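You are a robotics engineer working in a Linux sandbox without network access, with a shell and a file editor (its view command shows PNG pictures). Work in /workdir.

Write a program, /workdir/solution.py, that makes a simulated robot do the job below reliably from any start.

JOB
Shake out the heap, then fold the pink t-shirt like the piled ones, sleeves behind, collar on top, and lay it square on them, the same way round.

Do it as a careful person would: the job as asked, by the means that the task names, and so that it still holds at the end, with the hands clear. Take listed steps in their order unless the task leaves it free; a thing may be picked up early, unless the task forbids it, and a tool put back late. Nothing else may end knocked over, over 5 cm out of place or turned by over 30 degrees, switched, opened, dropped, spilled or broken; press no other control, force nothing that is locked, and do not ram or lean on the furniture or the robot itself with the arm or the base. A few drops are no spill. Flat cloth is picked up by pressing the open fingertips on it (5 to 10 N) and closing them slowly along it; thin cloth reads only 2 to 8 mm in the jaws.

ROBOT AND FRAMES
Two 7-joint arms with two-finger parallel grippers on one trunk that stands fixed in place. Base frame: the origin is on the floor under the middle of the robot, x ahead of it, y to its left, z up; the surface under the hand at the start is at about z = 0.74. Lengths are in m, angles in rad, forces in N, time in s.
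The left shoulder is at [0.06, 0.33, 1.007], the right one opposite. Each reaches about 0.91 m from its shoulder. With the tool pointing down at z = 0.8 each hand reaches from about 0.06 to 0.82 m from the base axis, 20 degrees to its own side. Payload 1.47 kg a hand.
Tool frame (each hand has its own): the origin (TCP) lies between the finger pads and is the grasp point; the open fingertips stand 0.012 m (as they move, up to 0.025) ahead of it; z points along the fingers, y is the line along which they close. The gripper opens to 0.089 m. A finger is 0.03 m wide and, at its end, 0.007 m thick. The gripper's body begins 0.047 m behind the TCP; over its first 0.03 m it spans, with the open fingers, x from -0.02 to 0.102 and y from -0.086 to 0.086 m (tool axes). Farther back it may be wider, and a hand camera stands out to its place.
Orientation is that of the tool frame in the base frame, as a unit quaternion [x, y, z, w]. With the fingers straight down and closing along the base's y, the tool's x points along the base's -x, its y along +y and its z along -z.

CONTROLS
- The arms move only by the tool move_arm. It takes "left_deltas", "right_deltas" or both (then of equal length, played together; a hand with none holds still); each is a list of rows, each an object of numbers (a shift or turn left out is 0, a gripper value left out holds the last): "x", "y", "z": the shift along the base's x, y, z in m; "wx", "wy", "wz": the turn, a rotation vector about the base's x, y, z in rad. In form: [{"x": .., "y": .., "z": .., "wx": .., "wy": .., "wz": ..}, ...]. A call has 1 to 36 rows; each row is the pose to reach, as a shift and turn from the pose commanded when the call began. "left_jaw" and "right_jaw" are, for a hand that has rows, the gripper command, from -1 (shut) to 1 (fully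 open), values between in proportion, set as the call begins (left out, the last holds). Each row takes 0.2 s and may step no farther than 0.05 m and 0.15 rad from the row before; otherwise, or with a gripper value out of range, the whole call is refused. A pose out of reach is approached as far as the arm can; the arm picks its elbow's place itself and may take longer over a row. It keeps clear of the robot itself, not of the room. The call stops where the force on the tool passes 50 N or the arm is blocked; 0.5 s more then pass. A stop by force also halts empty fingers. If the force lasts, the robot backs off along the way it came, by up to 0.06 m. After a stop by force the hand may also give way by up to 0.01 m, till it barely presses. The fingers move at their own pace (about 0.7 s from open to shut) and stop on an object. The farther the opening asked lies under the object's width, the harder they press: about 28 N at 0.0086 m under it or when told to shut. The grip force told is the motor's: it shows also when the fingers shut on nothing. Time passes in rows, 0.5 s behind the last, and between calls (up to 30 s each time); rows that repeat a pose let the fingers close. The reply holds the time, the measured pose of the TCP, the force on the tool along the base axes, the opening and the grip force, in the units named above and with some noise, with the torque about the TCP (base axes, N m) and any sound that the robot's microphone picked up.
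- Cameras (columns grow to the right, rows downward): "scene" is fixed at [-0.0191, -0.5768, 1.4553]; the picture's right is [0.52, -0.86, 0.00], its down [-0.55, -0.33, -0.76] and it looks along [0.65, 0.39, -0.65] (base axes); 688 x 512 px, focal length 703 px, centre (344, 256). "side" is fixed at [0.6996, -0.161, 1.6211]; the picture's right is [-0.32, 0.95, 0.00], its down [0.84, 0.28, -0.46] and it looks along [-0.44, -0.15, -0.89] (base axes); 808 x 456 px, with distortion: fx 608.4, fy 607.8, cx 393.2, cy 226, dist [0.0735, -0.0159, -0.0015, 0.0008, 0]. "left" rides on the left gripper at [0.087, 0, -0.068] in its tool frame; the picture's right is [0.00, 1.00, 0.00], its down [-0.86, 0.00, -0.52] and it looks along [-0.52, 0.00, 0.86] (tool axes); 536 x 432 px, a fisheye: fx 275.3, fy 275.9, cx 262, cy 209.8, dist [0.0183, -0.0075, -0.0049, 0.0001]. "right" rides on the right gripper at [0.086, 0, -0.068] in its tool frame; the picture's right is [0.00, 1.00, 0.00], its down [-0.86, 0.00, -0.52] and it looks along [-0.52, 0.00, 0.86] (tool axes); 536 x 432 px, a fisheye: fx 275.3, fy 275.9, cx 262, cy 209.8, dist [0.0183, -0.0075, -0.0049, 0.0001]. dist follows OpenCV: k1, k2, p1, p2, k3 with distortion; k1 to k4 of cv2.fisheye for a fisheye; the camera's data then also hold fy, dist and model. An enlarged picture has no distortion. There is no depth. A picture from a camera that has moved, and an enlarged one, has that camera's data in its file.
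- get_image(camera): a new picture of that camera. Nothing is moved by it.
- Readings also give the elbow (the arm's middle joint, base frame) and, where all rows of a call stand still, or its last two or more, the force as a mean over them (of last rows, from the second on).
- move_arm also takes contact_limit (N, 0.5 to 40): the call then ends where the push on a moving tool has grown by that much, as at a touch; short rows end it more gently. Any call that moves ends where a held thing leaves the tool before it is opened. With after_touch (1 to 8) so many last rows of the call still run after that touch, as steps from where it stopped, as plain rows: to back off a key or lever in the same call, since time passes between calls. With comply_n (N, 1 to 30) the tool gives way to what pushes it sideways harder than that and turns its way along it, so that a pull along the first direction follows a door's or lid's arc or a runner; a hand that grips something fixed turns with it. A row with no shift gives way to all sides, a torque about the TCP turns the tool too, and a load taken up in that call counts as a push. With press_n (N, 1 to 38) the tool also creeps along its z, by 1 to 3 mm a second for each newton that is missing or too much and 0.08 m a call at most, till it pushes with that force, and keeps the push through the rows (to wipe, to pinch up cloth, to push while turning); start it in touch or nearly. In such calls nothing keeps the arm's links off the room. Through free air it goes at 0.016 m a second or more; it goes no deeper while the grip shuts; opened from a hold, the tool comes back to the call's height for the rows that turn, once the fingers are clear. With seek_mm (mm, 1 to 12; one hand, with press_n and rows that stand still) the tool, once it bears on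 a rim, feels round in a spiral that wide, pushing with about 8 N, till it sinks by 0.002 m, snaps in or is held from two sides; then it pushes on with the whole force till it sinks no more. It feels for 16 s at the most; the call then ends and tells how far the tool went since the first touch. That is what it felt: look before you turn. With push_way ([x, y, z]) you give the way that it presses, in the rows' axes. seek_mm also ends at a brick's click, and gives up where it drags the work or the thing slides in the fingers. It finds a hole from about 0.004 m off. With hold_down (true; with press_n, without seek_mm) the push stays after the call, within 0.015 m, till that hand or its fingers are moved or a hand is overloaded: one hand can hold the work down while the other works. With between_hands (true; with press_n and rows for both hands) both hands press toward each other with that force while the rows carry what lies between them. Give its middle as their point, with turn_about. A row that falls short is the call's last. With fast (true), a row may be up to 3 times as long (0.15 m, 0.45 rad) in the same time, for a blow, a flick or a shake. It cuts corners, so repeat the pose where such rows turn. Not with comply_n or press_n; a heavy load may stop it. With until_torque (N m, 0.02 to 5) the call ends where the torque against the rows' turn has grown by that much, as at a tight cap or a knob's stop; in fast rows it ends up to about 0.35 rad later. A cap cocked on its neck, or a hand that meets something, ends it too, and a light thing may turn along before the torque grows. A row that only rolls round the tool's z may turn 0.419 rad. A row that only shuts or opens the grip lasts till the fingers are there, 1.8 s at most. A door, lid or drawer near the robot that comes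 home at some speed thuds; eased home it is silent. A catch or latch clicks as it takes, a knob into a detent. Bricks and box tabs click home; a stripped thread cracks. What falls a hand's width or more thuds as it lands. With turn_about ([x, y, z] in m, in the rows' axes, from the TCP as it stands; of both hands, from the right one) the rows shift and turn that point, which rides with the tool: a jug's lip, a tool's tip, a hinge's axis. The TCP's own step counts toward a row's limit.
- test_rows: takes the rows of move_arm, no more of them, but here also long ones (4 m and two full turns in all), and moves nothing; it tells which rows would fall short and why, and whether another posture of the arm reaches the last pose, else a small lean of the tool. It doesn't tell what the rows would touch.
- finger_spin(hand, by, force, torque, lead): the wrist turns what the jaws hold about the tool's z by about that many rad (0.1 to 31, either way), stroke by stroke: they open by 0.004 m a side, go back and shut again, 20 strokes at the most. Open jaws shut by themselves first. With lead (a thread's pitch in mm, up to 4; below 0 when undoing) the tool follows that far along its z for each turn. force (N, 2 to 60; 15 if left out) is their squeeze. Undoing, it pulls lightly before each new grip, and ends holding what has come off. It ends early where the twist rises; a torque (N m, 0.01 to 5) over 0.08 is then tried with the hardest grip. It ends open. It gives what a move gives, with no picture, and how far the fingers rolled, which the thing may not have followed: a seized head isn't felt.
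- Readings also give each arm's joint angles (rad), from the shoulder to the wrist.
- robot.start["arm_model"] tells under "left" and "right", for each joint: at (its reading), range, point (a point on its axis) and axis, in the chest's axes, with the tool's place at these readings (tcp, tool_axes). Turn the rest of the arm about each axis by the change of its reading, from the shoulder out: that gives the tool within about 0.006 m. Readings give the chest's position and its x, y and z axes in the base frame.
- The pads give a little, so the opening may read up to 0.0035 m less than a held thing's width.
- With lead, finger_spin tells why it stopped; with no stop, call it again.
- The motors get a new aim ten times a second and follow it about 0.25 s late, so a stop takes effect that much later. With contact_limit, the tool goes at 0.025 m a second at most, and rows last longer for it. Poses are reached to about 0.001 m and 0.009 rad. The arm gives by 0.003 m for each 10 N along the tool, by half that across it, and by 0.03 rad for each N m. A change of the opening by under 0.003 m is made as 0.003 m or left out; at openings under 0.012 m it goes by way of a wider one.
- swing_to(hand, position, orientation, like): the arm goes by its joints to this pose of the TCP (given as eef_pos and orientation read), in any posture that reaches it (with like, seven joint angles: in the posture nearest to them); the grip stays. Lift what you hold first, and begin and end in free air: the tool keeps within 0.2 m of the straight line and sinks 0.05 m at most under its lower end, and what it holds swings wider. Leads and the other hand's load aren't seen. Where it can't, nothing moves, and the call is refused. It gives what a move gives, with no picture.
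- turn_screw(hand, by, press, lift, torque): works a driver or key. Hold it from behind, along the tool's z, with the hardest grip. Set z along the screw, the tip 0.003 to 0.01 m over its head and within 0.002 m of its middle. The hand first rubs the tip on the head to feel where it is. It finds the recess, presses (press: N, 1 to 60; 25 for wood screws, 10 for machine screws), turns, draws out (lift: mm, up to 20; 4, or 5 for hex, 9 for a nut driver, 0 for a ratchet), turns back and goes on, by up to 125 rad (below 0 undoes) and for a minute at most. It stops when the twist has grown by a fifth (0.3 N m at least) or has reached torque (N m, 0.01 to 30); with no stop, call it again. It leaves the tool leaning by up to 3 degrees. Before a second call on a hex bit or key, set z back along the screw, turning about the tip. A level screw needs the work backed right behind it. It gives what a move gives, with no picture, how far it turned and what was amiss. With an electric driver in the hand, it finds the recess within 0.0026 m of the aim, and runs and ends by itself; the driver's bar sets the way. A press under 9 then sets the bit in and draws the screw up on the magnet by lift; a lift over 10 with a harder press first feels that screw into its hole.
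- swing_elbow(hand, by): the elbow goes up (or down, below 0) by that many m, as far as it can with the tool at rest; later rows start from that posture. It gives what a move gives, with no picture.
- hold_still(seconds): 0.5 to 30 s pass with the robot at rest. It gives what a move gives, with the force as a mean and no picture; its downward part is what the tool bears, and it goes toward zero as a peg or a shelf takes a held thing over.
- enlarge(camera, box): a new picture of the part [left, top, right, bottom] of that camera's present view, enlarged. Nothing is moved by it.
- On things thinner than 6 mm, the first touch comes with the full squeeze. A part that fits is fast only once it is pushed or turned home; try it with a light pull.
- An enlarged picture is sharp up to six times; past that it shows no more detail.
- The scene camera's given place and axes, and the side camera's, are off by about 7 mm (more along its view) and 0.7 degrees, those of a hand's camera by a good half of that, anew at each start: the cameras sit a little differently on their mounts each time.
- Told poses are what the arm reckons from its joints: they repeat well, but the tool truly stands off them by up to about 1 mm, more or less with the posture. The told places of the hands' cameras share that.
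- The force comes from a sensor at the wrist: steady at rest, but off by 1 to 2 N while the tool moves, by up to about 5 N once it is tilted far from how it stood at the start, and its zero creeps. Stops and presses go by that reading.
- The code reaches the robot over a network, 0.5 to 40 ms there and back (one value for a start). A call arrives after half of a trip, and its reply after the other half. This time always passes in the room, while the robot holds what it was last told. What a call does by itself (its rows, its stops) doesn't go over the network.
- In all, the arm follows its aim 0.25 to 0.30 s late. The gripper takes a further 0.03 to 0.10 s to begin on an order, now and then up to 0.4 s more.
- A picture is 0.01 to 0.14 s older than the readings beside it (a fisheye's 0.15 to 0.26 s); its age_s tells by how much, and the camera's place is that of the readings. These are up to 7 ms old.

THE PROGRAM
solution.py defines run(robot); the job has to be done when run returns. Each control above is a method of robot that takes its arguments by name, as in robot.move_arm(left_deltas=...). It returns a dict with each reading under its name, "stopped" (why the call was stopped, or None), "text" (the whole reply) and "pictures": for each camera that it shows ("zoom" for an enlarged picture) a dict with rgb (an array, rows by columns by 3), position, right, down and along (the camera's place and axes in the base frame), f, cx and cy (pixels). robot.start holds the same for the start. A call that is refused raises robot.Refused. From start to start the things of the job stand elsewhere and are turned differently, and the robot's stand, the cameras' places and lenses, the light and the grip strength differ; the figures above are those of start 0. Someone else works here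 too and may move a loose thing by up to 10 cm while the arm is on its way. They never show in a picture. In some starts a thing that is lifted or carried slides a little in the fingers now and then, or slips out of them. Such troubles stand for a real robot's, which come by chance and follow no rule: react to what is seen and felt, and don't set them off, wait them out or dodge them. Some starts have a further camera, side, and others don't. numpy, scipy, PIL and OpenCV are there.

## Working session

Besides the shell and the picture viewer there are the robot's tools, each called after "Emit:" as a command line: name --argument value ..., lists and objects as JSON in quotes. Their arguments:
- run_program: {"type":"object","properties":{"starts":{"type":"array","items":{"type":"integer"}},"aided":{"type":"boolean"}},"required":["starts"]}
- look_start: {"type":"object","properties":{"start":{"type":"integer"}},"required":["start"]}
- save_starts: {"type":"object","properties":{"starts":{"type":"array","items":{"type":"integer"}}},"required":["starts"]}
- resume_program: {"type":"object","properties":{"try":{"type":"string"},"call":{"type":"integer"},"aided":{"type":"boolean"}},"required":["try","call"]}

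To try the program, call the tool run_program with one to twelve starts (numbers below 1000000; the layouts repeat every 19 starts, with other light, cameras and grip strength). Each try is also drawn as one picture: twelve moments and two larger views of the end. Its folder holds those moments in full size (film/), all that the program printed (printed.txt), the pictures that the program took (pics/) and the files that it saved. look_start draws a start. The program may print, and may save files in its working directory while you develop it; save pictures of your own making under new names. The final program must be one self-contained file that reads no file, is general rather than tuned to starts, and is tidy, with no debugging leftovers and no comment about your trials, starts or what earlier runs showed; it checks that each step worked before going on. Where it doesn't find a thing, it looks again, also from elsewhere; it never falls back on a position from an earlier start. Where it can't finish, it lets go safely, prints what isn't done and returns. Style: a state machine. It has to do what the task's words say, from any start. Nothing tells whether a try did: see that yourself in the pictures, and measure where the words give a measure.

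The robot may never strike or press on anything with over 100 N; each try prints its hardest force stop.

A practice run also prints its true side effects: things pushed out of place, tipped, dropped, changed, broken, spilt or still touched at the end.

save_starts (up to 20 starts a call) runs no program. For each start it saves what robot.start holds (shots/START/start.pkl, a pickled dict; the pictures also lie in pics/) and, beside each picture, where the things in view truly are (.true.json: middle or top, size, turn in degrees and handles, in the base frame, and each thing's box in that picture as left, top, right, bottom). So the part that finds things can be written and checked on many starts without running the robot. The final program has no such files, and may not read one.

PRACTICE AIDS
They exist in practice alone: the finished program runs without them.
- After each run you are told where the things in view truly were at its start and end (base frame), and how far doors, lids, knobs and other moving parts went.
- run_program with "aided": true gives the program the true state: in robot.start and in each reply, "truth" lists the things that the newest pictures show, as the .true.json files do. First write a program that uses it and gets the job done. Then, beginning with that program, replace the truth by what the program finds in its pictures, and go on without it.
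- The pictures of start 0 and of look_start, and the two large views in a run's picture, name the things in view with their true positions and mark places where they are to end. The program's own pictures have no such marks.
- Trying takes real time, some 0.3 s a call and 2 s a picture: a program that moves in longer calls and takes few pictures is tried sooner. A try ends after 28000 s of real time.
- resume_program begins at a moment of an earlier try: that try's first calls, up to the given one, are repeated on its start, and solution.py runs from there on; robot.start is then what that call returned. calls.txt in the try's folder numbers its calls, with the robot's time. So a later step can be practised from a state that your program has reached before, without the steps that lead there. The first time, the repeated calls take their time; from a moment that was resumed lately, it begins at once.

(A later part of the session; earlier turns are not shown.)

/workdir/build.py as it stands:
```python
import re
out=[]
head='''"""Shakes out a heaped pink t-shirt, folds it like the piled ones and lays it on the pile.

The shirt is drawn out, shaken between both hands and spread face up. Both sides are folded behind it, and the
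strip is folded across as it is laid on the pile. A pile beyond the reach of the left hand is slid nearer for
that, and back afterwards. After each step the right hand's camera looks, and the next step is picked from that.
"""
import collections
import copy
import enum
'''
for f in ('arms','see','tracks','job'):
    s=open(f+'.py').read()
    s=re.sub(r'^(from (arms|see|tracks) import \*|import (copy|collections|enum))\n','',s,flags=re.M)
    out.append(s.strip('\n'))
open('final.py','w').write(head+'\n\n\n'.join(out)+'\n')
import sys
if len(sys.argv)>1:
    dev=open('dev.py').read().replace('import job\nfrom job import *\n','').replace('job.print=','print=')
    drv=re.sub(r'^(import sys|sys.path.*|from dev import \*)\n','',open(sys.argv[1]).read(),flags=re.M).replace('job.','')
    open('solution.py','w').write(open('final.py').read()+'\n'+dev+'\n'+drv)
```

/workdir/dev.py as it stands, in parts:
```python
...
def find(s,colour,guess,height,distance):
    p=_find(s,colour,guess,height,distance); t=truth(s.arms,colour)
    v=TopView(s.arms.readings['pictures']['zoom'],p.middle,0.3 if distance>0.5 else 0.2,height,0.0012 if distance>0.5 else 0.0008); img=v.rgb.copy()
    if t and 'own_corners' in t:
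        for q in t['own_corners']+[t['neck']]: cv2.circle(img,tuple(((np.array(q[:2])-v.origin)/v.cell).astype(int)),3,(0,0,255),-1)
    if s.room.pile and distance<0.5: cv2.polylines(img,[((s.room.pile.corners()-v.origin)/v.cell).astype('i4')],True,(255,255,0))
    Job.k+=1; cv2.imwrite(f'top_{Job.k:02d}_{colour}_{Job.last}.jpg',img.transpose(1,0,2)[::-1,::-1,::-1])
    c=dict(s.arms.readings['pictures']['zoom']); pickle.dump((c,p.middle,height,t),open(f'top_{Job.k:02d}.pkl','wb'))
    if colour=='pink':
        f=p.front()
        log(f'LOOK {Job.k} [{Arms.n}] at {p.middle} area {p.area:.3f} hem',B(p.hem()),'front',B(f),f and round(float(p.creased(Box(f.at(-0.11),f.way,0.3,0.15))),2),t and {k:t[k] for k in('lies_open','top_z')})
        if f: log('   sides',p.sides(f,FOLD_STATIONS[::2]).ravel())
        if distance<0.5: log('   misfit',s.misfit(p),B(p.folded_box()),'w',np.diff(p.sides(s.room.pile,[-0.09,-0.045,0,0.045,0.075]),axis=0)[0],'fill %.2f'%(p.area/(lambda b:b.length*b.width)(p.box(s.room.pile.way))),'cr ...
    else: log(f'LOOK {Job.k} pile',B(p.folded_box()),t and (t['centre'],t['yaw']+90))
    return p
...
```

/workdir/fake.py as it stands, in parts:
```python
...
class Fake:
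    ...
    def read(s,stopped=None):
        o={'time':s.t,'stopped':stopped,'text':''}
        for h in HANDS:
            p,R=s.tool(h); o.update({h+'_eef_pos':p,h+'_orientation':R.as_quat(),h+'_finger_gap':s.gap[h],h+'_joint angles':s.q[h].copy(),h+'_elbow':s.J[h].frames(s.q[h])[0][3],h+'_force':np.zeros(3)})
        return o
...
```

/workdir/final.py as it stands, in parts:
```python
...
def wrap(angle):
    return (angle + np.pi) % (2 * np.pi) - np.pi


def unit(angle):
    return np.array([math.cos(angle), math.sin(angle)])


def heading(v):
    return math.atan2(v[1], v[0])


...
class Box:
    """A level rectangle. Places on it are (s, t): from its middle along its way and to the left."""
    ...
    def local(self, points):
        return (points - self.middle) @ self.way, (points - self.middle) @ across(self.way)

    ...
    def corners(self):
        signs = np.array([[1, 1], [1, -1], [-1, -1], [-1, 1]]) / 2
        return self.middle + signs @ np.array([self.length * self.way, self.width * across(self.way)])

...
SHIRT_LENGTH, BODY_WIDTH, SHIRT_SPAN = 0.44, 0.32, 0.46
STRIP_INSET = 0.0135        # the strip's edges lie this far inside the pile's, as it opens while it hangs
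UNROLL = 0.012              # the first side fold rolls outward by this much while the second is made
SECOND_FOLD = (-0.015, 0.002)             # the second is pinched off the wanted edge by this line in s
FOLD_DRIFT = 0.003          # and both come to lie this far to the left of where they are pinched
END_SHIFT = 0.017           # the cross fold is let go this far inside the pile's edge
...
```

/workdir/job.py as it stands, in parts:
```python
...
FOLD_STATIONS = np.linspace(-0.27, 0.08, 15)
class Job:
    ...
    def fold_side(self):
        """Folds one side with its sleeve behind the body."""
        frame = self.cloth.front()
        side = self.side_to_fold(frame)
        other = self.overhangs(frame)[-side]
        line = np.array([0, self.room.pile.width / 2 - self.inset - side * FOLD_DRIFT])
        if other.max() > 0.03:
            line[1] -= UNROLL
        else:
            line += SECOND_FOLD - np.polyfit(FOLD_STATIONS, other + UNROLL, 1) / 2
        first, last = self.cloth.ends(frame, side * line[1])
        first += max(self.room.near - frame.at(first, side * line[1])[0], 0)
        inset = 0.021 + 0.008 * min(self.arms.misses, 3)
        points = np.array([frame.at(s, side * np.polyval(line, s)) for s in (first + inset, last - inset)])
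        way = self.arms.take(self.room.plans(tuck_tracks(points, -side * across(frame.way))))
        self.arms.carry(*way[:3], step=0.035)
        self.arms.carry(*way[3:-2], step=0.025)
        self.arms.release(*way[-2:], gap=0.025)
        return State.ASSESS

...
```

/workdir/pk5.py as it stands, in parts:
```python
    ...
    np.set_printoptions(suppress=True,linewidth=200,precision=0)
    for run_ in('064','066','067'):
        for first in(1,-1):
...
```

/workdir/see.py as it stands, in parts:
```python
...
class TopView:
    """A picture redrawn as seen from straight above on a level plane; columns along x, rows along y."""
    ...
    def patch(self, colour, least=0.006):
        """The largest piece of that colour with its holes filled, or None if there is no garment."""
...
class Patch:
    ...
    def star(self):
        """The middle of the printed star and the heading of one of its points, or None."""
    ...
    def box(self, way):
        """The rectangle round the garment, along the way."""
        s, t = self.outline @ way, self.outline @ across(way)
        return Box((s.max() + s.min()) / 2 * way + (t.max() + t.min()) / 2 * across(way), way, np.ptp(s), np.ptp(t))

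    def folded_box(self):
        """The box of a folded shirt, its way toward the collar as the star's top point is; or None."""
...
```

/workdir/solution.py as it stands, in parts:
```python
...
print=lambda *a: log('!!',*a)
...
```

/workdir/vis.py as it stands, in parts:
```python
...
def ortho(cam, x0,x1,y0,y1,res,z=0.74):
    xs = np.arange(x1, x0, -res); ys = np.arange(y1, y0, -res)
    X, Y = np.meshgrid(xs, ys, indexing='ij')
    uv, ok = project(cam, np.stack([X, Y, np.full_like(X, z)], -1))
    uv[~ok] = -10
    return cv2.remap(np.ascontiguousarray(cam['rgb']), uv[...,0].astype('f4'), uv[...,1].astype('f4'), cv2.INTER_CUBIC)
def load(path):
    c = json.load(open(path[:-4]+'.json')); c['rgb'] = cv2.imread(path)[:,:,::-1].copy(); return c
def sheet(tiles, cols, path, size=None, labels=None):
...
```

```bash
cd /workdir; mkdir -p old/c10; cp arms.py see.py tracks.py job.py old/c10/; python - <<'E'
s=open('tracks.py').read()
s=s.replace("STRIP_INSET = 0.0135  ","STRIP_INSET = 0.0155  ")
s=s.replace("SECOND_FOLD = (-0.015, 0.002)             # the second is pinched off the wanted edge by this line in s",
"SECOND_TAPER = 0.015        # the second is pinched so much farther in for each metre toward the collar")
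s=s.replace("FOLD_DRIFT = 0.003          # and both come to lie this far to the left of where they are pinched",
"FOLD_DRIFT = 0.0015         # and both come to lie this far to the right of where they are pinched")
open('tracks.py','w').write(s)
s=open('job.py').read()
s=s.replace("self.inset - side * FOLD_DRIFT","self.inset + side * FOLD_DRIFT")
s=s.replace("line += SECOND_FOLD - np.polyfit(FOLD_STATIONS, other + UNROLL, 1) / 2","line -= [SECOND_TAPER, 0] + np.polyfit(FOLD_STATIONS, other + UNROLL, 1) / 2")
open('job.py','w').write(s)
E
diff old/c10/tracks.py tracks.py; diff old/c10/job.py job.py; python build.py; cp final.py solution.py; python -m pyflakes solution.py 2>/dev/null; python -c "
import ast;ast.parse(open('solution.py').read());import solution;print('ok')"; grep -n "truth\|log(\|open(\|SECOND_FOLD" solution.py; wc -l solution.py; python -c "
import numpy as np
line=np.array([0,0.08]); line -= [0.015,0]+np.polyfit([0,1,2],[0.01,0.01,0.01],1)/2; print(line)"
```

```text
7c7
< STRIP_INSET = 0.0135        # the strip's edges lie this far inside the pile's, as it opens while it hangs
---
> STRIP_INSET = 0.0155        # the strip's edges lie this far inside the pile's, as it opens while it hangs
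9,10c9,10
< SECOND_FOLD = (-0.015, 0.002)             # the second is pinched off the wanted edge by this line in s
< FOLD_DRIFT = 0.003          # and both come to lie this far to the left of where they are pinched
---
> SECOND_TAPER = 0.015        # the second is pinched so much farther in for each metre toward the collar
> FOLD_DRIFT = 0.0015         # and both come to lie this far to the right of where they are pinched
395c395
<         line = np.array([0, self.room.pile.width / 2 - self.inset - side * FOLD_DRIFT])
---
>         line = np.array([0, self.room.pile.width / 2 - self.inset + side * FOLD_DRIFT])
399c399
<             line += SECOND_FOLD - np.polyfit(FOLD_STATIONS, other + UNROLL, 1) / 2
---
>             line -= [SECOND_TAPER, 0] + np.polyfit(FOLD_STATIONS, other + UNROLL, 1) / 2
ok
614:        self.log = np.log(cv2.GaussianBlur(self.rgb, (0, 0), 0.8).astype("f4") + 4)
1502 solution.py
[-0.015  0.075]
```

Emit:
run_program --starts '[211,212,214,218,219,222,226,215,225,210,217,220]' --aided false

```text
start 211: the program ran to its end; ended at 273 s after 164 calls; force stops 0; side effects: none; picture: runs/068_start211/film.png
truly, at the start (base frame, m): pink t-shirt middle [0.481, 0.069, 0.766], its own corners (two of the hem, then the upper outer ends) [[0.5, 0.065, 0.741], [0.459, 0.118, 0.741], [0.432, 0.15, 0.745], [0.556, 0.005, 0.741]], the middle of its top edge [0.466, 0.183, 0.741], 24% lying open; folded teal t-shirt middle [0.349, -0.228, 0.771], turned -81.0 degrees; folded purple t-shirt middle [0.357, -0.22, 0.75], turned -82.0 degrees
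truly, at the end (base frame, m): pink t-shirt middle [0.331, -0.241, 0.797], its own corners (two of the hem, then the upper outer ends) [[0.405, -0.168, 0.786], [0.388, -0.259, 0.795], [0.376, -0.285, 0.79], [0.394, -0.262, 0.808]], the middle of its top edge [0.438, -0.223, 0.783], 27% lying open; folded teal t-shirt middle [0.343, -0.233, 0.771], turned -78.0 degrees; folded purple t-shirt middle [0.351, -0.226, 0.75], turned -79.0 degrees
The pink t-shirt lies folded on the pile.

start 212: the program ran to its end; ended at 488 s after 282 calls; force stops 0; side effects: none; picture: runs/068_start212/film.png
truly, at the start (base frame, m): pink t-shirt middle [0.4, -0.232, 0.766], its own corners (two of the hem, then the upper outer ends) [[0.417, -0.239, 0.741], [0.385, -0.181, 0.741], [0.364, -0.144, 0.745], [0.464, -0.308, 0.741]], the middle of its top edge [0.403, -0.117, 0.741], 24% lying open; folded teal t-shirt middle [0.343, -0.56, 0.771], turned -80.0 degrees; folded purple t-shirt middle [0.351, -0.552, 0.75], turned -81.0 degrees
truly, at the end (base frame, m): pink t-shirt middle [0.328, -0.555, 0.798], its own corners (two of the hem, then the upper outer ends) [[0.398, -0.517, 0.801], [0.438, -0.567, 0.792], [0.349, -0.538, 0.804], [0.367, -0.597, 0.806]], the middle of its top edge [0.43, -0.549, 0.786], 26% lying open; folded teal t-shirt middle [0.344, -0.555, 0.771], turned -84.0 degrees; folded purple t-shirt middle [0.353, -0.554, 0.75], turned -85.0 degrees
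The pink t-shirt lies folded on the pile.

start 214: the program ran to its end; ended at 492 s after 297 calls; force stops 0; side effects: none; picture: runs/068_start214/film.png
truly, at the start (base frame, m): pink t-shirt middle [0.42, 0.003, 0.766], its own corners (two of the hem, then the upper outer ends) [[0.434, -0.011, 0.741], [0.426, 0.056, 0.741], [0.42, 0.097, 0.745], [0.451, -0.091, 0.741]], the middle of its top edge [0.466, 0.108, 0.741], 24% lying open; folded teal t-shirt middle [0.457, -0.325, 0.771], turned -99.0 degrees; folded purple t-shirt middle [0.463, -0.333, 0.75], turned -100.0 degrees
truly, at the end (base frame, m): pink t-shirt middle [0.441, -0.322, 0.799], its own corners (two of the hem, then the upper outer ends) [[0.546, -0.296, 0.789], [0.536, -0.388, 0.786], [0.488, -0.313, 0.786], [0.47, -0.33, 0.806]], the middle of its top edge [0.539, -0.349, 0.789], 25% lying open; folded teal t-shirt middle [0.45, -0.322, 0.771], turned -101.0 degrees; folded purple t-shirt middle [0.455, -0.332, 0.75], turned -102.0 degrees
The shirt is taken off the pile again: it is not square.
The pink t-shirt lies folded on the pile.

start 218: the program ran to its end; ended at 232 s after 137 calls; force stops 0; side effects: none; picture: runs/068_start218/film.png
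truly, at the start (base frame, m): pink t-shirt middle [0.512, 0.03, 0.766], its own corners (two of the hem, then the upper outer ends) [[0.527, 0.019, 0.741], [0.51, 0.083, 0.741], [0.498, 0.124, 0.745], [0.556, -0.059, 0.741]], the middle of its top edge [0.542, 0.141, 0.741], 24% lying open; folded teal t-shirt middle [0.559, -0.263, 0.771], turned -77.0 degrees; folded purple t-shirt middle [0.566, -0.255, 0.75], turned -78.0 degrees
truly, at the end (base frame, m): pink t-shirt middle [0.552, -0.265, 0.796], its own corners (two of the hem, then the upper outer ends) [[0.642, -0.207, 0.791], [0.678, -0.281, 0.794], [0.593, -0.237, 0.79], [0.602, -0.303, 0.807]], the middle of its top edge [0.655, -0.25, 0.793], 25% lying open; folded teal t-shirt middle [0.559, -0.263, 0.771], turned -77.0 degrees; folded purple t-shirt middle [0.566, -0.255, 0.75], turned -78.0 degrees
The pink t-shirt lies folded on the pile.

start 219: the program ran to its end; ended at 253 s after 157 calls; force stops 0; side effects: none; picture: runs/068_start219/film.png
truly, at the start (base frame, m): pink t-shirt middle [0.584, -0.382, 0.766], its own corners (two of the hem, then the upper outer ends) [[0.602, -0.385, 0.741], [0.557, -0.336, 0.741], [0.528, -0.305, 0.745], [0.663, -0.44, 0.741]], the middle of its top edge [0.559, -0.27, 0.741], 24% lying open; folded teal t-shirt middle [0.447, -0.705, 0.771], turned -89.0 degrees; folded purple t-shirt middle [0.454, -0.704, 0.75], turned -90.0 degrees
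truly, at the end (base frame, m): pink t-shirt middle [0.443, -0.706, 0.796], its own corners (two of the hem, then the upper outer ends) [[0.54, -0.671, 0.789], [0.55, -0.736, 0.786], [0.485, -0.65, 0.792], [0.489, -0.744, 0.806]], the middle of its top edge [0.548, -0.722, 0.786], 26% lying open; folded teal t-shirt middle [0.453, -0.703, 0.771], turned -93.0 degrees; folded purple t-shirt middle [0.459, -0.709, 0.75], turned -93.0 degrees
The pink t-shirt lies folded on the pile.

start 222: the program ran to its end; ended at 516 s after 302 calls; force stops 0; side effects: none; picture: runs/068_start222/film.png
truly, at the start (base frame, m): pink t-shirt middle [0.485, -0.392, 0.766], its own corners (two of the hem, then the upper outer ends) [[0.503, -0.398, 0.741], [0.467, -0.341, 0.741], [0.444, -0.306, 0.745], [0.553, -0.463, 0.741]], the middle of its top edge [0.481, -0.277, 0.741], 24% lying open; folded teal t-shirt middle [0.459, -0.636, 0.771], turned -85.0 degrees; folded purple t-shirt middle [0.468, -0.631, 0.75], turned -86.0 degrees
truly, at the end (base frame, m): pink t-shirt middle [0.462, -0.631, 0.794], its own corners (two of the hem, then the upper outer ends) [[0.551, -0.584, 0.787], [0.557, -0.675, 0.787], [0.521, -0.606, 0.788], [0.511, -0.663, 0.798]], the middle of its top edge [0.577, -0.635, 0.783], 29% lying open; folded teal t-shirt middle [0.473, -0.625, 0.771], turned -92.0 degrees; folded purple t-shirt middle [0.478, -0.63, 0.75], turned -93.0 degrees
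The shirt is taken off the pile again: its collar does not show in the middle.
The pink t-shirt lies folded on the pile.

start 226: the program ran to its end; ended at 314 s after 181 calls; force stops 0; side effects: none; picture: runs/068_start226/film.png
truly, at the start (base frame, m): pink t-shirt middle [0.544, -0.332, 0.766], its own corners (two of the hem, then the upper outer ends) [[0.56, -0.34, 0.741], [0.533, -0.279, 0.741], [0.515, -0.241, 0.745], [0.601, -0.412, 0.741]], the middle of its top edge [0.556, -0.217, 0.741], 24% lying open; folded teal t-shirt middle [0.499, -0.637, 0.771], turned -101.0 degrees; folded purple t-shirt middle [0.505, -0.643, 0.75], turned -102.0 degrees
truly, at the end (base frame, m): pink t-shirt middle [0.493, -0.633, 0.795], its own corners (two of the hem, then the upper outer ends) [[0.614, -0.62, 0.793], [0.594, -0.704, 0.791], [0.548, -0.62, 0.789], [0.521, -0.685, 0.796]], the middle of its top edge [0.591, -0.653, 0.79], 26% lying open; folded teal t-shirt middle [0.5, -0.627, 0.771], turned -105.0 degrees; folded purple t-shirt middle [0.504, -0.635, 0.75], turned -105.0 degrees
The pink t-shirt lies folded on the pile.

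start 215: the program ran to its end; ended at 1180 s after 724 calls; force stops 0; side effects: none; picture: runs/068_start215/film.png
truly, at the start (base frame, m): pink t-shirt middle [0.524, 0.118, 0.766], its own corners (two of the hem, then the upper outer ends) [[0.543, 0.119, 0.741], [0.489, 0.158, 0.741], [0.454, 0.182, 0.745], [0.615, 0.078, 0.741]], the middle of its top edge [0.477, 0.223, 0.741], 24% lying open; folded teal t-shirt middle [0.437, -0.236, 0.771], turned -96.0 degrees; folded purple t-shirt middle [0.443, -0.241, 0.75], turned -97.0 degrees
truly, at the end (base frame, m): pink t-shirt middle [0.424, -0.232, 0.795], its own corners (two of the hem, then the upper outer ends) [[0.528, -0.175, 0.788], [0.525, -0.252, 0.786], [0.464, -0.221, 0.795], [0.446, -0.277, 0.804]], the middle of its top edge [0.528, -0.258, 0.787], 26% lying open; folded teal t-shirt middle [0.437, -0.236, 0.771], turned -97.0 degrees; folded purple t-shirt middle [0.443, -0.241, 0.75], turned -97.0 degrees
The shirt is taken off the pile again: it does not fit the pile's edges.
The shirt is taken off the pile again: it does not fit the pile's edges.
The shirt is taken off the pile again: it is too narrow.
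DRAW_OUT: stopped in row 4 (right hand): the held thing left the tool; the commanded pose is now the measured one
The shirt is taken off the pile again: it is too narrow.
The pink t-shirt lies folded on the pile.

start 225: the program ran to its end; ended at 382 s after 225 calls; force stops 0; side effects: none; picture: runs/068_start225/film.png
truly, at the start (base frame, m): pink t-shirt middle [0.537, -0.475, 0.766], its own corners (two of the hem, then the upper outer ends) [[0.552, -0.488, 0.741], [0.54, -0.422, 0.741], [0.532, -0.381, 0.745], [0.574, -0.567, 0.741]], the middle of its top edge [0.577, -0.367, 0.741], 24% lying open; folded teal t-shirt middle [0.5, -0.741, 0.771], turned -98.0 degrees
truly, at the end (base frame, m): pink t-shirt middle [0.506, -0.734, 0.797], its own corners (two of the hem, then the upper outer ends) [[0.612, -0.737, 0.79], [0.613, -0.797, 0.805], [0.54, -0.716, 0.802], [0.538, -0.751, 0.795]], the middle of its top edge [0.601, -0.748, 0.796], 26% lying open; folded teal t-shirt middle [0.51, -0.738, 0.771], turned -100.0 degrees; folded purple t-shirt middle [0.516, -0.749, 0.75], turned -101.0 degrees
The pink t-shirt lies folded on the pile.

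start 210: the program ran to its end; ended at 660 s after 403 calls; force stops 0; side effects: none; picture: runs/068_start210/film.png
truly, at the start (base frame, m): pink t-shirt middle [0.473, -0.442, 0.766], its own corners (two of the hem, then the upper outer ends) [[0.491, -0.447, 0.741], [0.455, -0.391, 0.741], [0.431, -0.357, 0.745], [0.543, -0.512, 0.741]], the middle of its top edge [0.467, -0.327, 0.741], 24% lying open
truly, at the end (base frame, m): pink t-shirt middle [0.413, -0.806, 0.796], its own corners (two of the hem, then the upper outer ends) [[0.506, -0.823, 0.806], [0.479, -0.876, 0.789], [0.454, -0.822, 0.792], [0.433, -0.852, 0.797]], the middle of its top edge [0.497, -0.864, 0.783], 26% lying open; folded teal t-shirt middle [0.427, -0.803, 0.771], turned -122.0 degrees; folded purple t-shirt middle [0.424, -0.804, 0.75], turned -122.0 degrees
The shirt is taken off the pile again: a part of it sticks out.
The pink t-shirt lies folded on the pile.

start 217: the program ran to its end; ended at 240 s after 142 calls; force stops 0; side effects: none; picture: runs/068_start217/film.png
truly, at the start (base frame, m): pink t-shirt middle [0.637, -0.123, 0.766], its own corners (two of the hem, then the upper outer ends) [[0.654, -0.132, 0.741], [0.628, -0.07, 0.741], [0.611, -0.031, 0.745], [0.693, -0.204, 0.741]], the middle of its top edge [0.652, -0.009, 0.741], 24% lying open; folded teal t-shirt middle [0.682, -0.345, 0.771], turned -80.0 degrees; folded purple t-shirt middle [0.69, -0.337, 0.75], turned -81.0 degrees
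truly, at the end (base frame, m): pink t-shirt middle [0.671, -0.344, 0.797], its own corners (two of the hem, then the upper outer ends) [[0.746, -0.298, 0.786], [0.76, -0.393, 0.786], [0.676, -0.305, 0.794], [0.717, -0.368, 0.806]], the middle of its top edge [0.784, -0.327, 0.784], 27% lying open; folded teal t-shirt middle [0.681, -0.344, 0.771], turned -83.0 degrees; folded purple t-shirt middle [0.69, -0.341, 0.75], turned -83.0 degrees
The pink t-shirt lies folded on the pile.

start 220: the program ran to its end; ended at 572 s after 335 calls; force stops 0; side effects: none; picture: runs/068_start220/film.png
truly, at the start (base frame, m): pink t-shirt middle [0.572, -0.449, 0.766], its own corners (two of the hem, then the upper outer ends) [[0.589, -0.459, 0.741], [0.565, -0.396, 0.741], [0.55, -0.357, 0.745], [0.625, -0.533, 0.741]], the middle of its top edge [0.591, -0.336, 0.741], 24% lying open; folded teal t-shirt middle [0.559, -0.751, 0.771], turned -67.0 degrees
truly, at the end (base frame, m): pink t-shirt middle [0.558, -0.752, 0.799], its own corners (two of the hem, then the upper outer ends) [[0.621, -0.695, 0.802], [0.665, -0.772, 0.797], [0.59, -0.703, 0.796], [0.602, -0.749, 0.803]], the middle of its top edge [0.65, -0.713, 0.789], 24% lying open; folded teal t-shirt middle [0.569, -0.739, 0.771], turned -71.0 degrees; folded purple t-shirt middle [0.578, -0.74, 0.75], turned -71.0 degrees
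SHAKE_OUT: a hand holds no cloth
The pink t-shirt lies folded on the pile.
```

```bash
cd /workdir; ls runs/068_start211 runs/068_start211/film; cat pk2.py; ls runs/068_start211/pics | tail -5
```

```text
runs/068_start211:
calls.txt
film
film.png
pics
printed.txt
solution.py

runs/068_start211/film:
00_0s.png
01_17s.png
02_37s.png
03_48s.png
04_66s.png
05_84s.png
06_104s.png
07_144s.png
08_170s.png
09_194s.png
10_234s.png
11_273s.png
"""pk2.py RUN : every packet look (first after a stack) with the strip before it"""
import sys,glob,os,numpy as np,cv2
from vis import *
from see import *
T=[];L=[]
for d in sorted(sum([glob.glob('runs/%03d_*'%int(r)) for r in sys.argv[1:]],[])):
    F=sorted([(int(os.path.basename(p).split('_')[0]),p) for p in glob.glob(d+'/pics/*_zoom.png')])
    strip=None
    for n,p in F:
        c=load(p); al=np.array(c['along']); m=(np.array(c['position'])+al*(0.74-c['position'][2])/al[2])[:2]
        v=TopView(c,m,0.42,0.004,0.003); pt=v.patch(v.pink)
        if not(pt and pt.whole and pt.star()): continue
        if 0.06<pt.area<0.088 and pt.front(): strip=(c,pt.middle,n); continue
        if strip and pt.area<0.06:
            sc,sm,sn=strip; strip=None
            v=TopView(c,m,0.42,0.06,0.003); m=v.patch(v.pink).middle
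            a=ortho(sc,sm[0]-0.24,sm[0]+0.24,sm[1]-0.15,sm[1]+0.15,0.0016,0.744)[:300,:187]
            b=ortho(c,m[0]-0.15,m[0]+0.15,m[1]-0.14,m[1]+0.14,0.001,0.8)[:300,:280]
            T.append(np.hstack([a,b])); L.append('%s %d %d'%(d[5:],sn,n))
sheet(T,4,'v/a.jpg',None,L)
174_zoom.png
191_zoom.json
191_zoom.png
194_zoom.json
194_zoom.png
```

View /workdir/runs/068_start215/film.png

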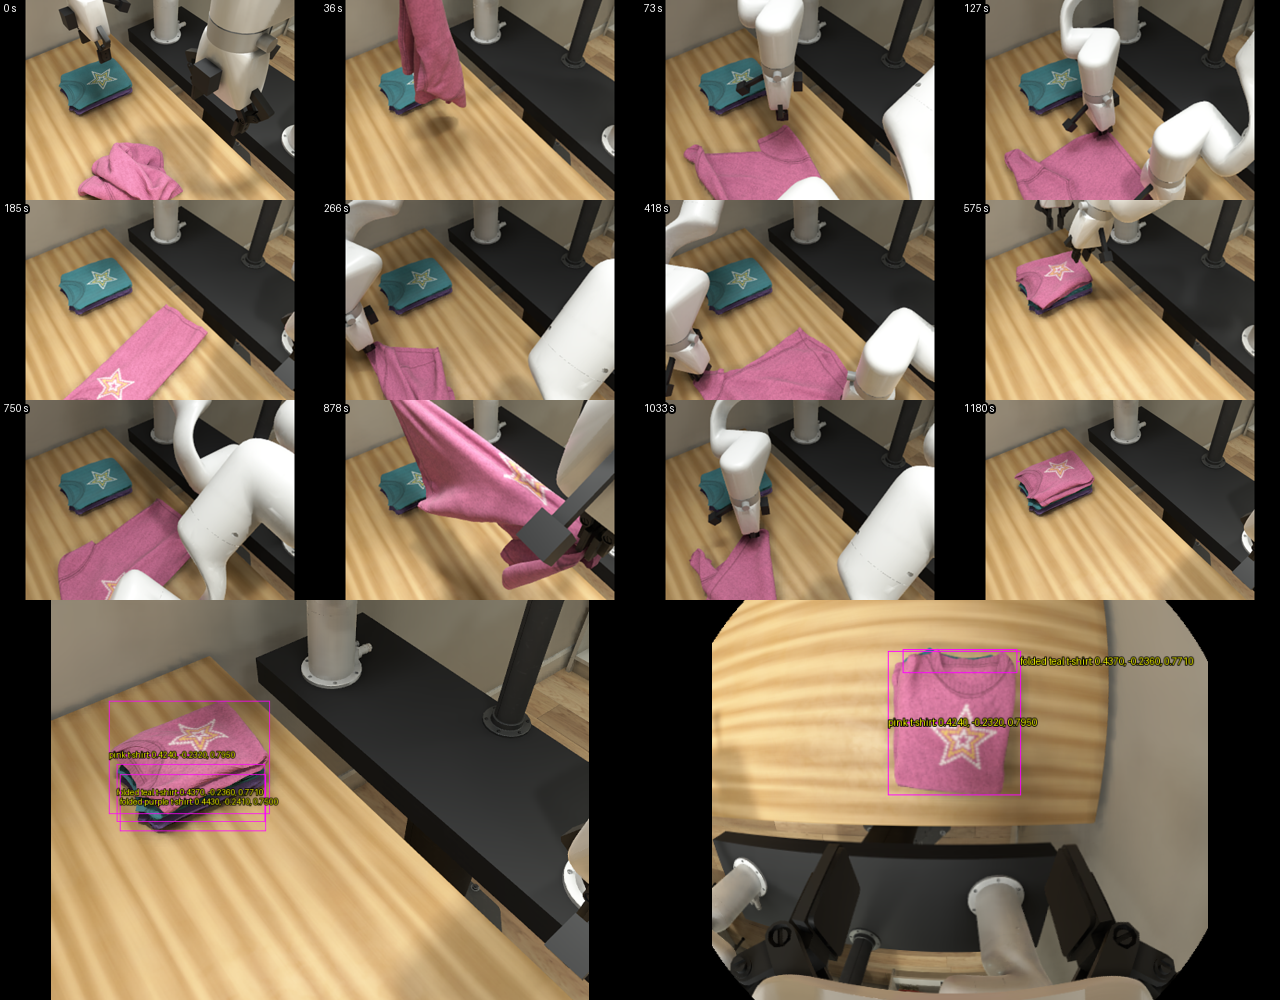

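```bash
cd /workdir; cat > fin.py <<'E'
"""fin.py : last look of each try against the true pile"""
import sys,glob,os,numpy as np,cv2
from vis import *
from see import *
np.set_printoptions(suppress=True,linewidth=200,precision=0)
TR={211:(0.343,-0.233,-78),212:(0.344,-0.555,-84),214:(0.45,-0.322,-101),218:(0.559,-0.263,-77),219:(0.453,-0.703,-93),222:(0.473,-0.625,-92),226:(0.5,-0.627,-105),215:(0.437,-0.236,-97),225:(0.51,-0.738,-100),210:(0.427,-0.803,-122),217:(0.681,-0.344,-83),220:(0.569,-0.739,-71)}
T=[];L=[]
for k,(x,y,a) in TR.items():
    d='runs/068_start%d'%k
    n,p=sorted([(int(os.path.basename(p).split('_')[0]),p) for p in glob.glob(d+'/pics/*_zoom.png')])[-1]
    c=load(p); b=Box(np.array([x,y]),unit(np.radians(a+90)),0.229,0.189)
    v=TopView(c,b.middle,0.3,0.06); pk=v.patch(v.pink); box=pk.folded_box()
    s,t=b.local(pk.outline); mis=np.array([s.max(),-s.min(),t.max(),-t.min()])-np.repeat([b.length,b.width],2)/2
    sides=np.abs(pk.sides(box,np.linspace(-0.085,0.075,17)))
    print(k,'edges collar/fold/L/R',mis*1000,'size %.0f x %.0f (median w %.0f)'%(box.length*1000,box.width*1000,np.median(sides.sum(0))*1000),'turn %.1f'%np.degrees(wrap(heading(box.way)-heading(b.way))),'star off %.0f'%(box.local(pk.star()[0])[1]*1000),'bulge',(sides.max(1)-np.median(sides,axis=1))*1000,'fill %.2f'%(pk.area/box.length/box.width))
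    r=0.0008;h=0.16
    im=ortho(c,x-h,x+h,y-h,y+h,r,0.8)[:400,:400].copy()
    q=np.array([[(y+h-py)/r,(x+h-px)/r] for px,py in b.corners()])
    q=cv2.convexHull(q.astype(np.int32)); cv2.polylines(im,[q],True,(0,255,0),1)
    T.append(im);L.append(str(k))
sheet(T,4,'v/fin.jpg',None,L)
E
python fin.py
```

```text
211 edges collar/fold/L/R [-7.  5.  0. -1.] size 230 x 188 (median w 176) turn 2.5 star off -6 bulge [5. 7.] fill 0.88
212 edges collar/fold/L/R [-8.  0. -3. -4.] size 222 x 182 (median w 175) turn -0.2 star off -7 bulge [3. 3.] fill 0.91
214 edges collar/fold/L/R [ 4. -4.  1. -6.] size 226 x 183 (median w 172) turn 2.0 star off -12 bulge [4. 6.] fill 0.88
218 edges collar/fold/L/R [ 6. -7. -1. -5.] size 225 x 184 (median w 172) turn 1.5 star off -11 bulge [5. 6.] fill 0.87
219 edges collar/fold/L/R [ 2.  0. -5.  2.] size 227 x 186 (median w 171) turn 2.6 star off -11 bulge [5. 8.] fill 0.88
222 edges collar/fold/L/R [-6.  3.  0.  6.] size 226 x 195 (median w 182) turn 0.2 star off -8 bulge [5. 9.] fill 0.88
226 edges collar/fold/L/R [ -1. -10.  -5.   5.] size 218 x 190 (median w 179) turn 0.6 star off -2 bulge [7. 3.] fill 0.89
215 edges collar/fold/L/R [-1.  3.  9. -6.] size 226 x 189 (median w 177) turn 3.3 star off -19 bulge [4. 7.] fill 0.88
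225 edges collar/fold/L/R [  4. -10.   2.  -0.] size 218 x 190 (median w 180) turn 2.6 star off 7 bulge [4. 6.] fill 0.88
210 edges collar/fold/L/R [-6.  2. -7.  8.] size 225 x 190 (median w 181) turn -0.4 star off -11 bulge [6. 5.] fill 0.88
217 edges collar/fold/L/R [ 1. -0. -4.  0.] size 232 x 185 (median w 177) turn 0.9 star off -3 bulge [4. 4.] fill 0.89
220 edges collar/fold/L/R [-12.   1. -25.   7.] size 217 x 170 (median w 165) turn -2.1 star off 7 bulge [3. 2.] fill 0.89
```

View /workdir/v/fin.jpg

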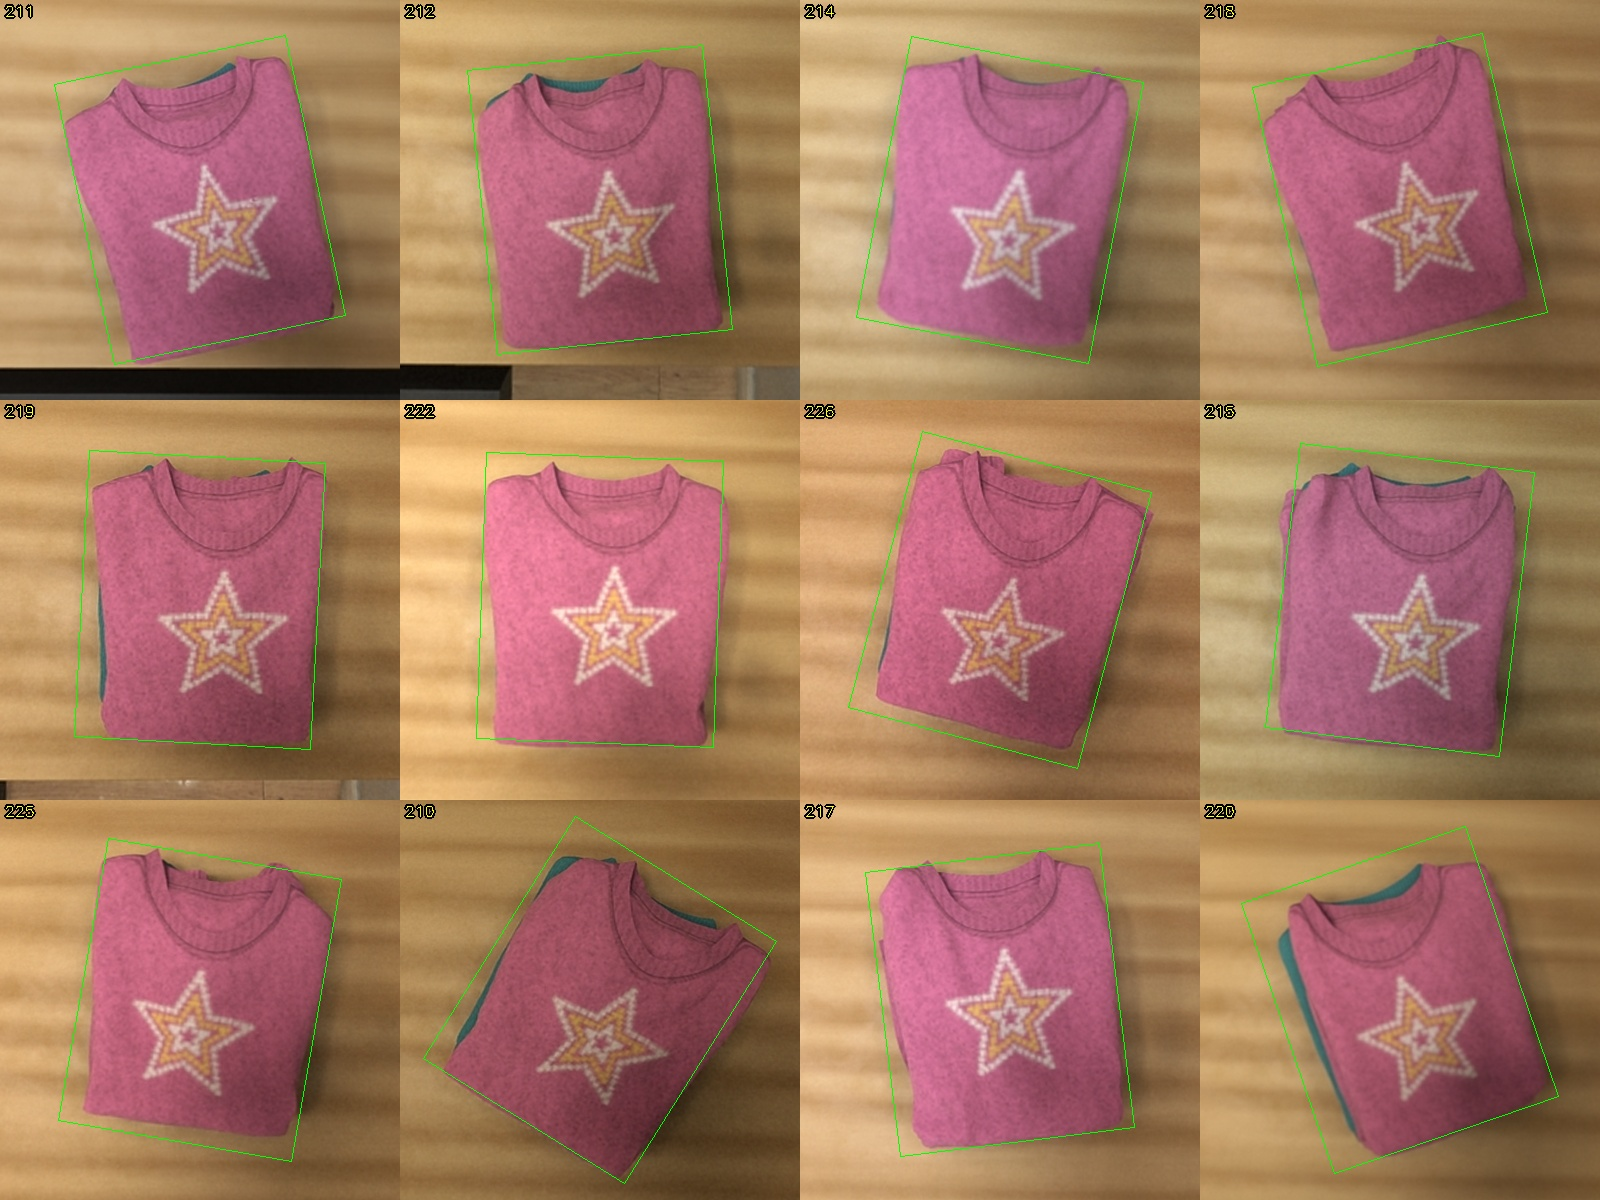

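```bash
cd /workdir; sed -i "s/for run_ in('064','066','067')/for run_ in('068',)/" pk5.py; (timeout 280 python pk5.py 68; timeout 280 python pk4.py 68); python - <<'E'
import pickle,numpy as np
np.set_printoptions(suppress=True,linewidth=220,precision=0)
for d,n,r in pickle.load(open('/workdir/v/pk.pkl','rb')):
    print(d,n,'sw',r['sw']*1000,'so',r['so']*1000,'mis',r['mis']*1000,'med %.0f star %.0f starp %.0f fill %.2f'%(r['med']*1000,r['star']*1000,r['starp']*1000,r['fill']))
R=pickle.load(open('/workdir/v/st.pkl','rb'))
for x in R:
    s=x[3]; f=x[2]
    print(x[0],x[1],'L' if f==1 else 'R','head %.0f'%np.degrees(s[0][3]),'flat',(s[0][1][2:]*1000).mean().round(),(s[0][2][2:]*1000).mean().round(),'first',(s[1][1 if f==1 else 2]*1000).mean().round(),'strip L,R',(s[2][1]*1000).mean().round(),(s[2][2]*1000).mean().round())
E
```

```text
068 first L 5 first edge [75. 73. 73. 73. 70.] then [81. 82. 84. 86. 85.] [11.  9.  8.  8.  9.] second [74. 73. 73. 73. 75.] [10.  8.  6.  5.  5.] width 157.0 7.2 so [-10.  -7.  -2. -12.   9.]
068 first R 8 first edge [67. 66. 65. 66. 63.] then [69. 72. 74. 77. 77.] [5. 5. 6. 7. 8.] second [90. 84. 83. 85. 85.] [ 8.  8. 10.  9.  9.] width 159.0 4.5 so [-11. -10.  -8.   2. -11.   7.  -6.  -9.]
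068_start210 215 sw [156. 158. 159. 164. 165.] so [-12. -10. -14. -13. -13.] mis [-5. -3. -8. 14.] med 184 star -5 starp -14 fill 0.88
068_start210 420 sw [159. 161. 161. 164. 165.] so [ -8. -11. -15. -15. -14.] mis [-5. -1. -4.  5.] med 181 star -11 starp -15 fill 0.88
068_start211 174 sw [156. 153. 156. 162. 162.] so [-17. -10.  -5.  -5.  -5.] mis [-5.  5.  0.  2.] med 175 star -6 starp -9 fill 0.89
068_start212 305 sw [158. 159. 162. 164. 162.] so [-11.  -8.  -7.  -7.  -7.] mis [-9.  5. -1. -5.] med 175 star -8 starp -5 fill 0.91
068_start214 323 sw [166. 155. 152. 154. 158.] so [-16.  -9.  -5.  -4.  -6.] mis [-2. -2. -2. -5.] med 171 star -12 starp -13 fill 0.89
068_start215 158 sw [163. 165. 168. 170. 170.] so [-8. -7. -7. -7. -6.] mis [-4.  0. 26.  3.] med 201 star -16 starp -9 fill 0.84
068_start215 389 sw [148. 150. 156. 159. 165.] so [-5. -3. -2. -3. -2.] mis [-7. -2. 12. 10.] med 188 star -5 starp -7 fill 0.83
068_start215 543 sw [144. 141. 144. 148. 152.] so [-3. -2. -2. -3. -1.] mis [-6. -3.  4. -8.] med 167 star -8 starp -7 fill 0.86
068_start215 781 sw [160. 161. 160. 162. 164.] so [-17. -13.  -9. -10.  -9.] mis [-4.  1.  5. -6.] med 176 star -19 starp -16 fill 0.89
068_start217 156 sw [155. 159. 153. 164. 164.] so [-3.  2.  7.  7.  9.] mis [ 4.  1. -2.  0.] med 177 star -3 starp -3 fill 0.90
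068_start218 165 sw [158. 156. 158. 163. 162.] so [-18. -12.  -9.  -9.  -7.] mis [ 1. -2. -3. -0.] med 172 star -11 starp -13 fill 0.88
068_start219 171 sw [161. 156. 156. 162. 164.] so [-17. -10.  -8.  -7.  -7.] mis [-3.  1. -1. -1.] med 171 star -11 starp -14 fill 0.88
068_start220 365 sw [149. 146. 146. 153. 156.] so [ 1.  7. 12. 11. 12.] mis [ -4.   1. -11.  -3.] med 164 star 7 starp 5 fill 0.89
068_start225 249 sw [156. 157. 159. 154. 153.] so [15.  8.  3.  1.  3.] mis [-0. -4.  4.  2.] med 179 star 7 starp 5 fill 0.89
068_start210 173 R head -1 flat 163.0 157.0 first 60.0 strip L,R 94.0 67.0
068_start210 386 L head -1 flat 160.0 160.0 first 79.0 strip L,R 92.0 70.0
068_start211 136 R head 10 flat 155.0 156.0 first 64.0 strip L,R 89.0 69.0
068_start212 266 R head 1 flat 158.0 160.0 first 63.0 strip L,R 89.0 72.0
068_start215 142 L head 11 flat 159.0 152.0 first 76.0 strip L,R 91.0 77.0
068_start215 526 L head 10 flat 160.0 160.0 first 69.0 strip L,R 75.0 71.0
068_start217 114 R head 5 flat 165.0 141.0 first 72.0 strip L,R 77.0 83.0
068_start219 132 R head -0 flat 157.0 160.0 first 62.0 strip L,R 91.0 69.0
068_start220 324 R head 2 flat 155.0 150.0 first 75.0 strip L,R 67.0 84.0
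068_start222 131 L head 11 flat 156.0 151.0 first 76.0 strip L,R 91.0 66.0
068_start222 289 R head 13 flat 147.0 154.0 first 65.0 strip L,R 89.0 78.0
068_start225 209 L head 1 flat 157.0 148.0 first 63.0 strip L,R 71.0 85.0
068_start226 165 R head 0 flat 159.0 151.0 first 62.0 strip L,R 88.0 70.0
```

```bash
cd /workdir; cat zs.py; ls runs/068_start220/pics/*zoom.png | sed 's/.*\///' | sort -n | tail -12 | tr '\n' ' '
```

```text
"""zs.py RUNDIR first last : sheet of the zoom pictures as top views"""
import sys,glob,os,numpy as np,cv2
from vis import *
from see import TopView
d,a,b=sys.argv[1],int(sys.argv[2]),int(sys.argv[3]); S=int(sys.argv[4]) if len(sys.argv)>4 else 250
F=sorted([(int(os.path.basename(p).split('_')[0]),p) for p in glob.glob(d+'/pics/*_zoom.png')])
T=[];L=[]
for n,p in F:
    if a<=n<=b:
        c=load(p); al=np.array(c['along']); m=(np.array(c['position'])+al*(0.74-c['position'][2])/al[2])[:2]
        v=TopView(c,m,0.42,0.004,0.004); pt=v.patch(v.pink,0.003)
        if pt: m=pt.box(np.array([1.,0])).middle
        T.append(ortho(c,m[0]-0.3,m[0]+0.3,m[1]-0.3,m[1]+0.3,0.0015,0.744)); L.append('%d %.2f %.2f'%(n,*m))
sheet(T,min(len(T),1500//S),'v/a.jpg',(S,S),L)
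261_zoom.png 278_zoom.png 281_zoom.png 296_zoom.png 310_zoom.png 324_zoom.png 327_zoom.png 342_zoom.png 345_zoom.png 365_zoom.png 377_zoom.png 380_zoom.png 
```

```bash
cd /workdir; python - <<'E'
from PIL import Image
a=[Image.open('runs/068_start220/pics/%d_zoom.png'%n).convert('RGB') for n in (365,380)]
f=Image.open('runs/068_start220/film.png').convert('RGB').crop((0,600,1280,1000))
h=520; a=[x.resize((int(x.width*h/x.height),h)) for x in a]
im=Image.new('RGB',(1290,h+400)); im.paste(a[0],(0,0)); im.paste(a[1],(645,0)); im.paste(f,(0,h)); im.save('v/b.jpg',quality=90)
E
python - <<'E'
import sys; sys.path.insert(0,'/workdir')
import os; os.chdir('/workdir')
from vis import *
from see import *
np.set_printoptions(suppress=True,precision=0)
c=load('runs/068_start220/pics/380_zoom.png'); print(c['position'],np.array(c['along'])*100)
b=Box(np.array([0.569,-0.739]),unit(np.radians(19)),0.229,0.189)
for h in (0.042,0.05,0.06):
    v=TopView(c,b.middle,0.3,h); pk=v.patch(v.pink); s,t=b.local(pk.outline)
    print(h,(np.array([s.max(),-s.min(),t.max(),-t.min()])-np.repeat([b.length,b.width],2)/2)*1000)
v=TopView(c,b.middle,0.3,0.037); tl=v.patch(v.teal,0.0003); s,t=b.local(tl.points); print('teal',s.max()*1000,t.max()*1000)
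E
```

```text
[0.5692, -0.7519, 1.19] [-29.  -0. -96.]
0.042 [ -6.   6. -21.  11.]
0.05 [-10.   4. -23.   9.]
0.06 [-12.   1. -25.   7.]
teal 83.77760260531258 83.30416328728803
```

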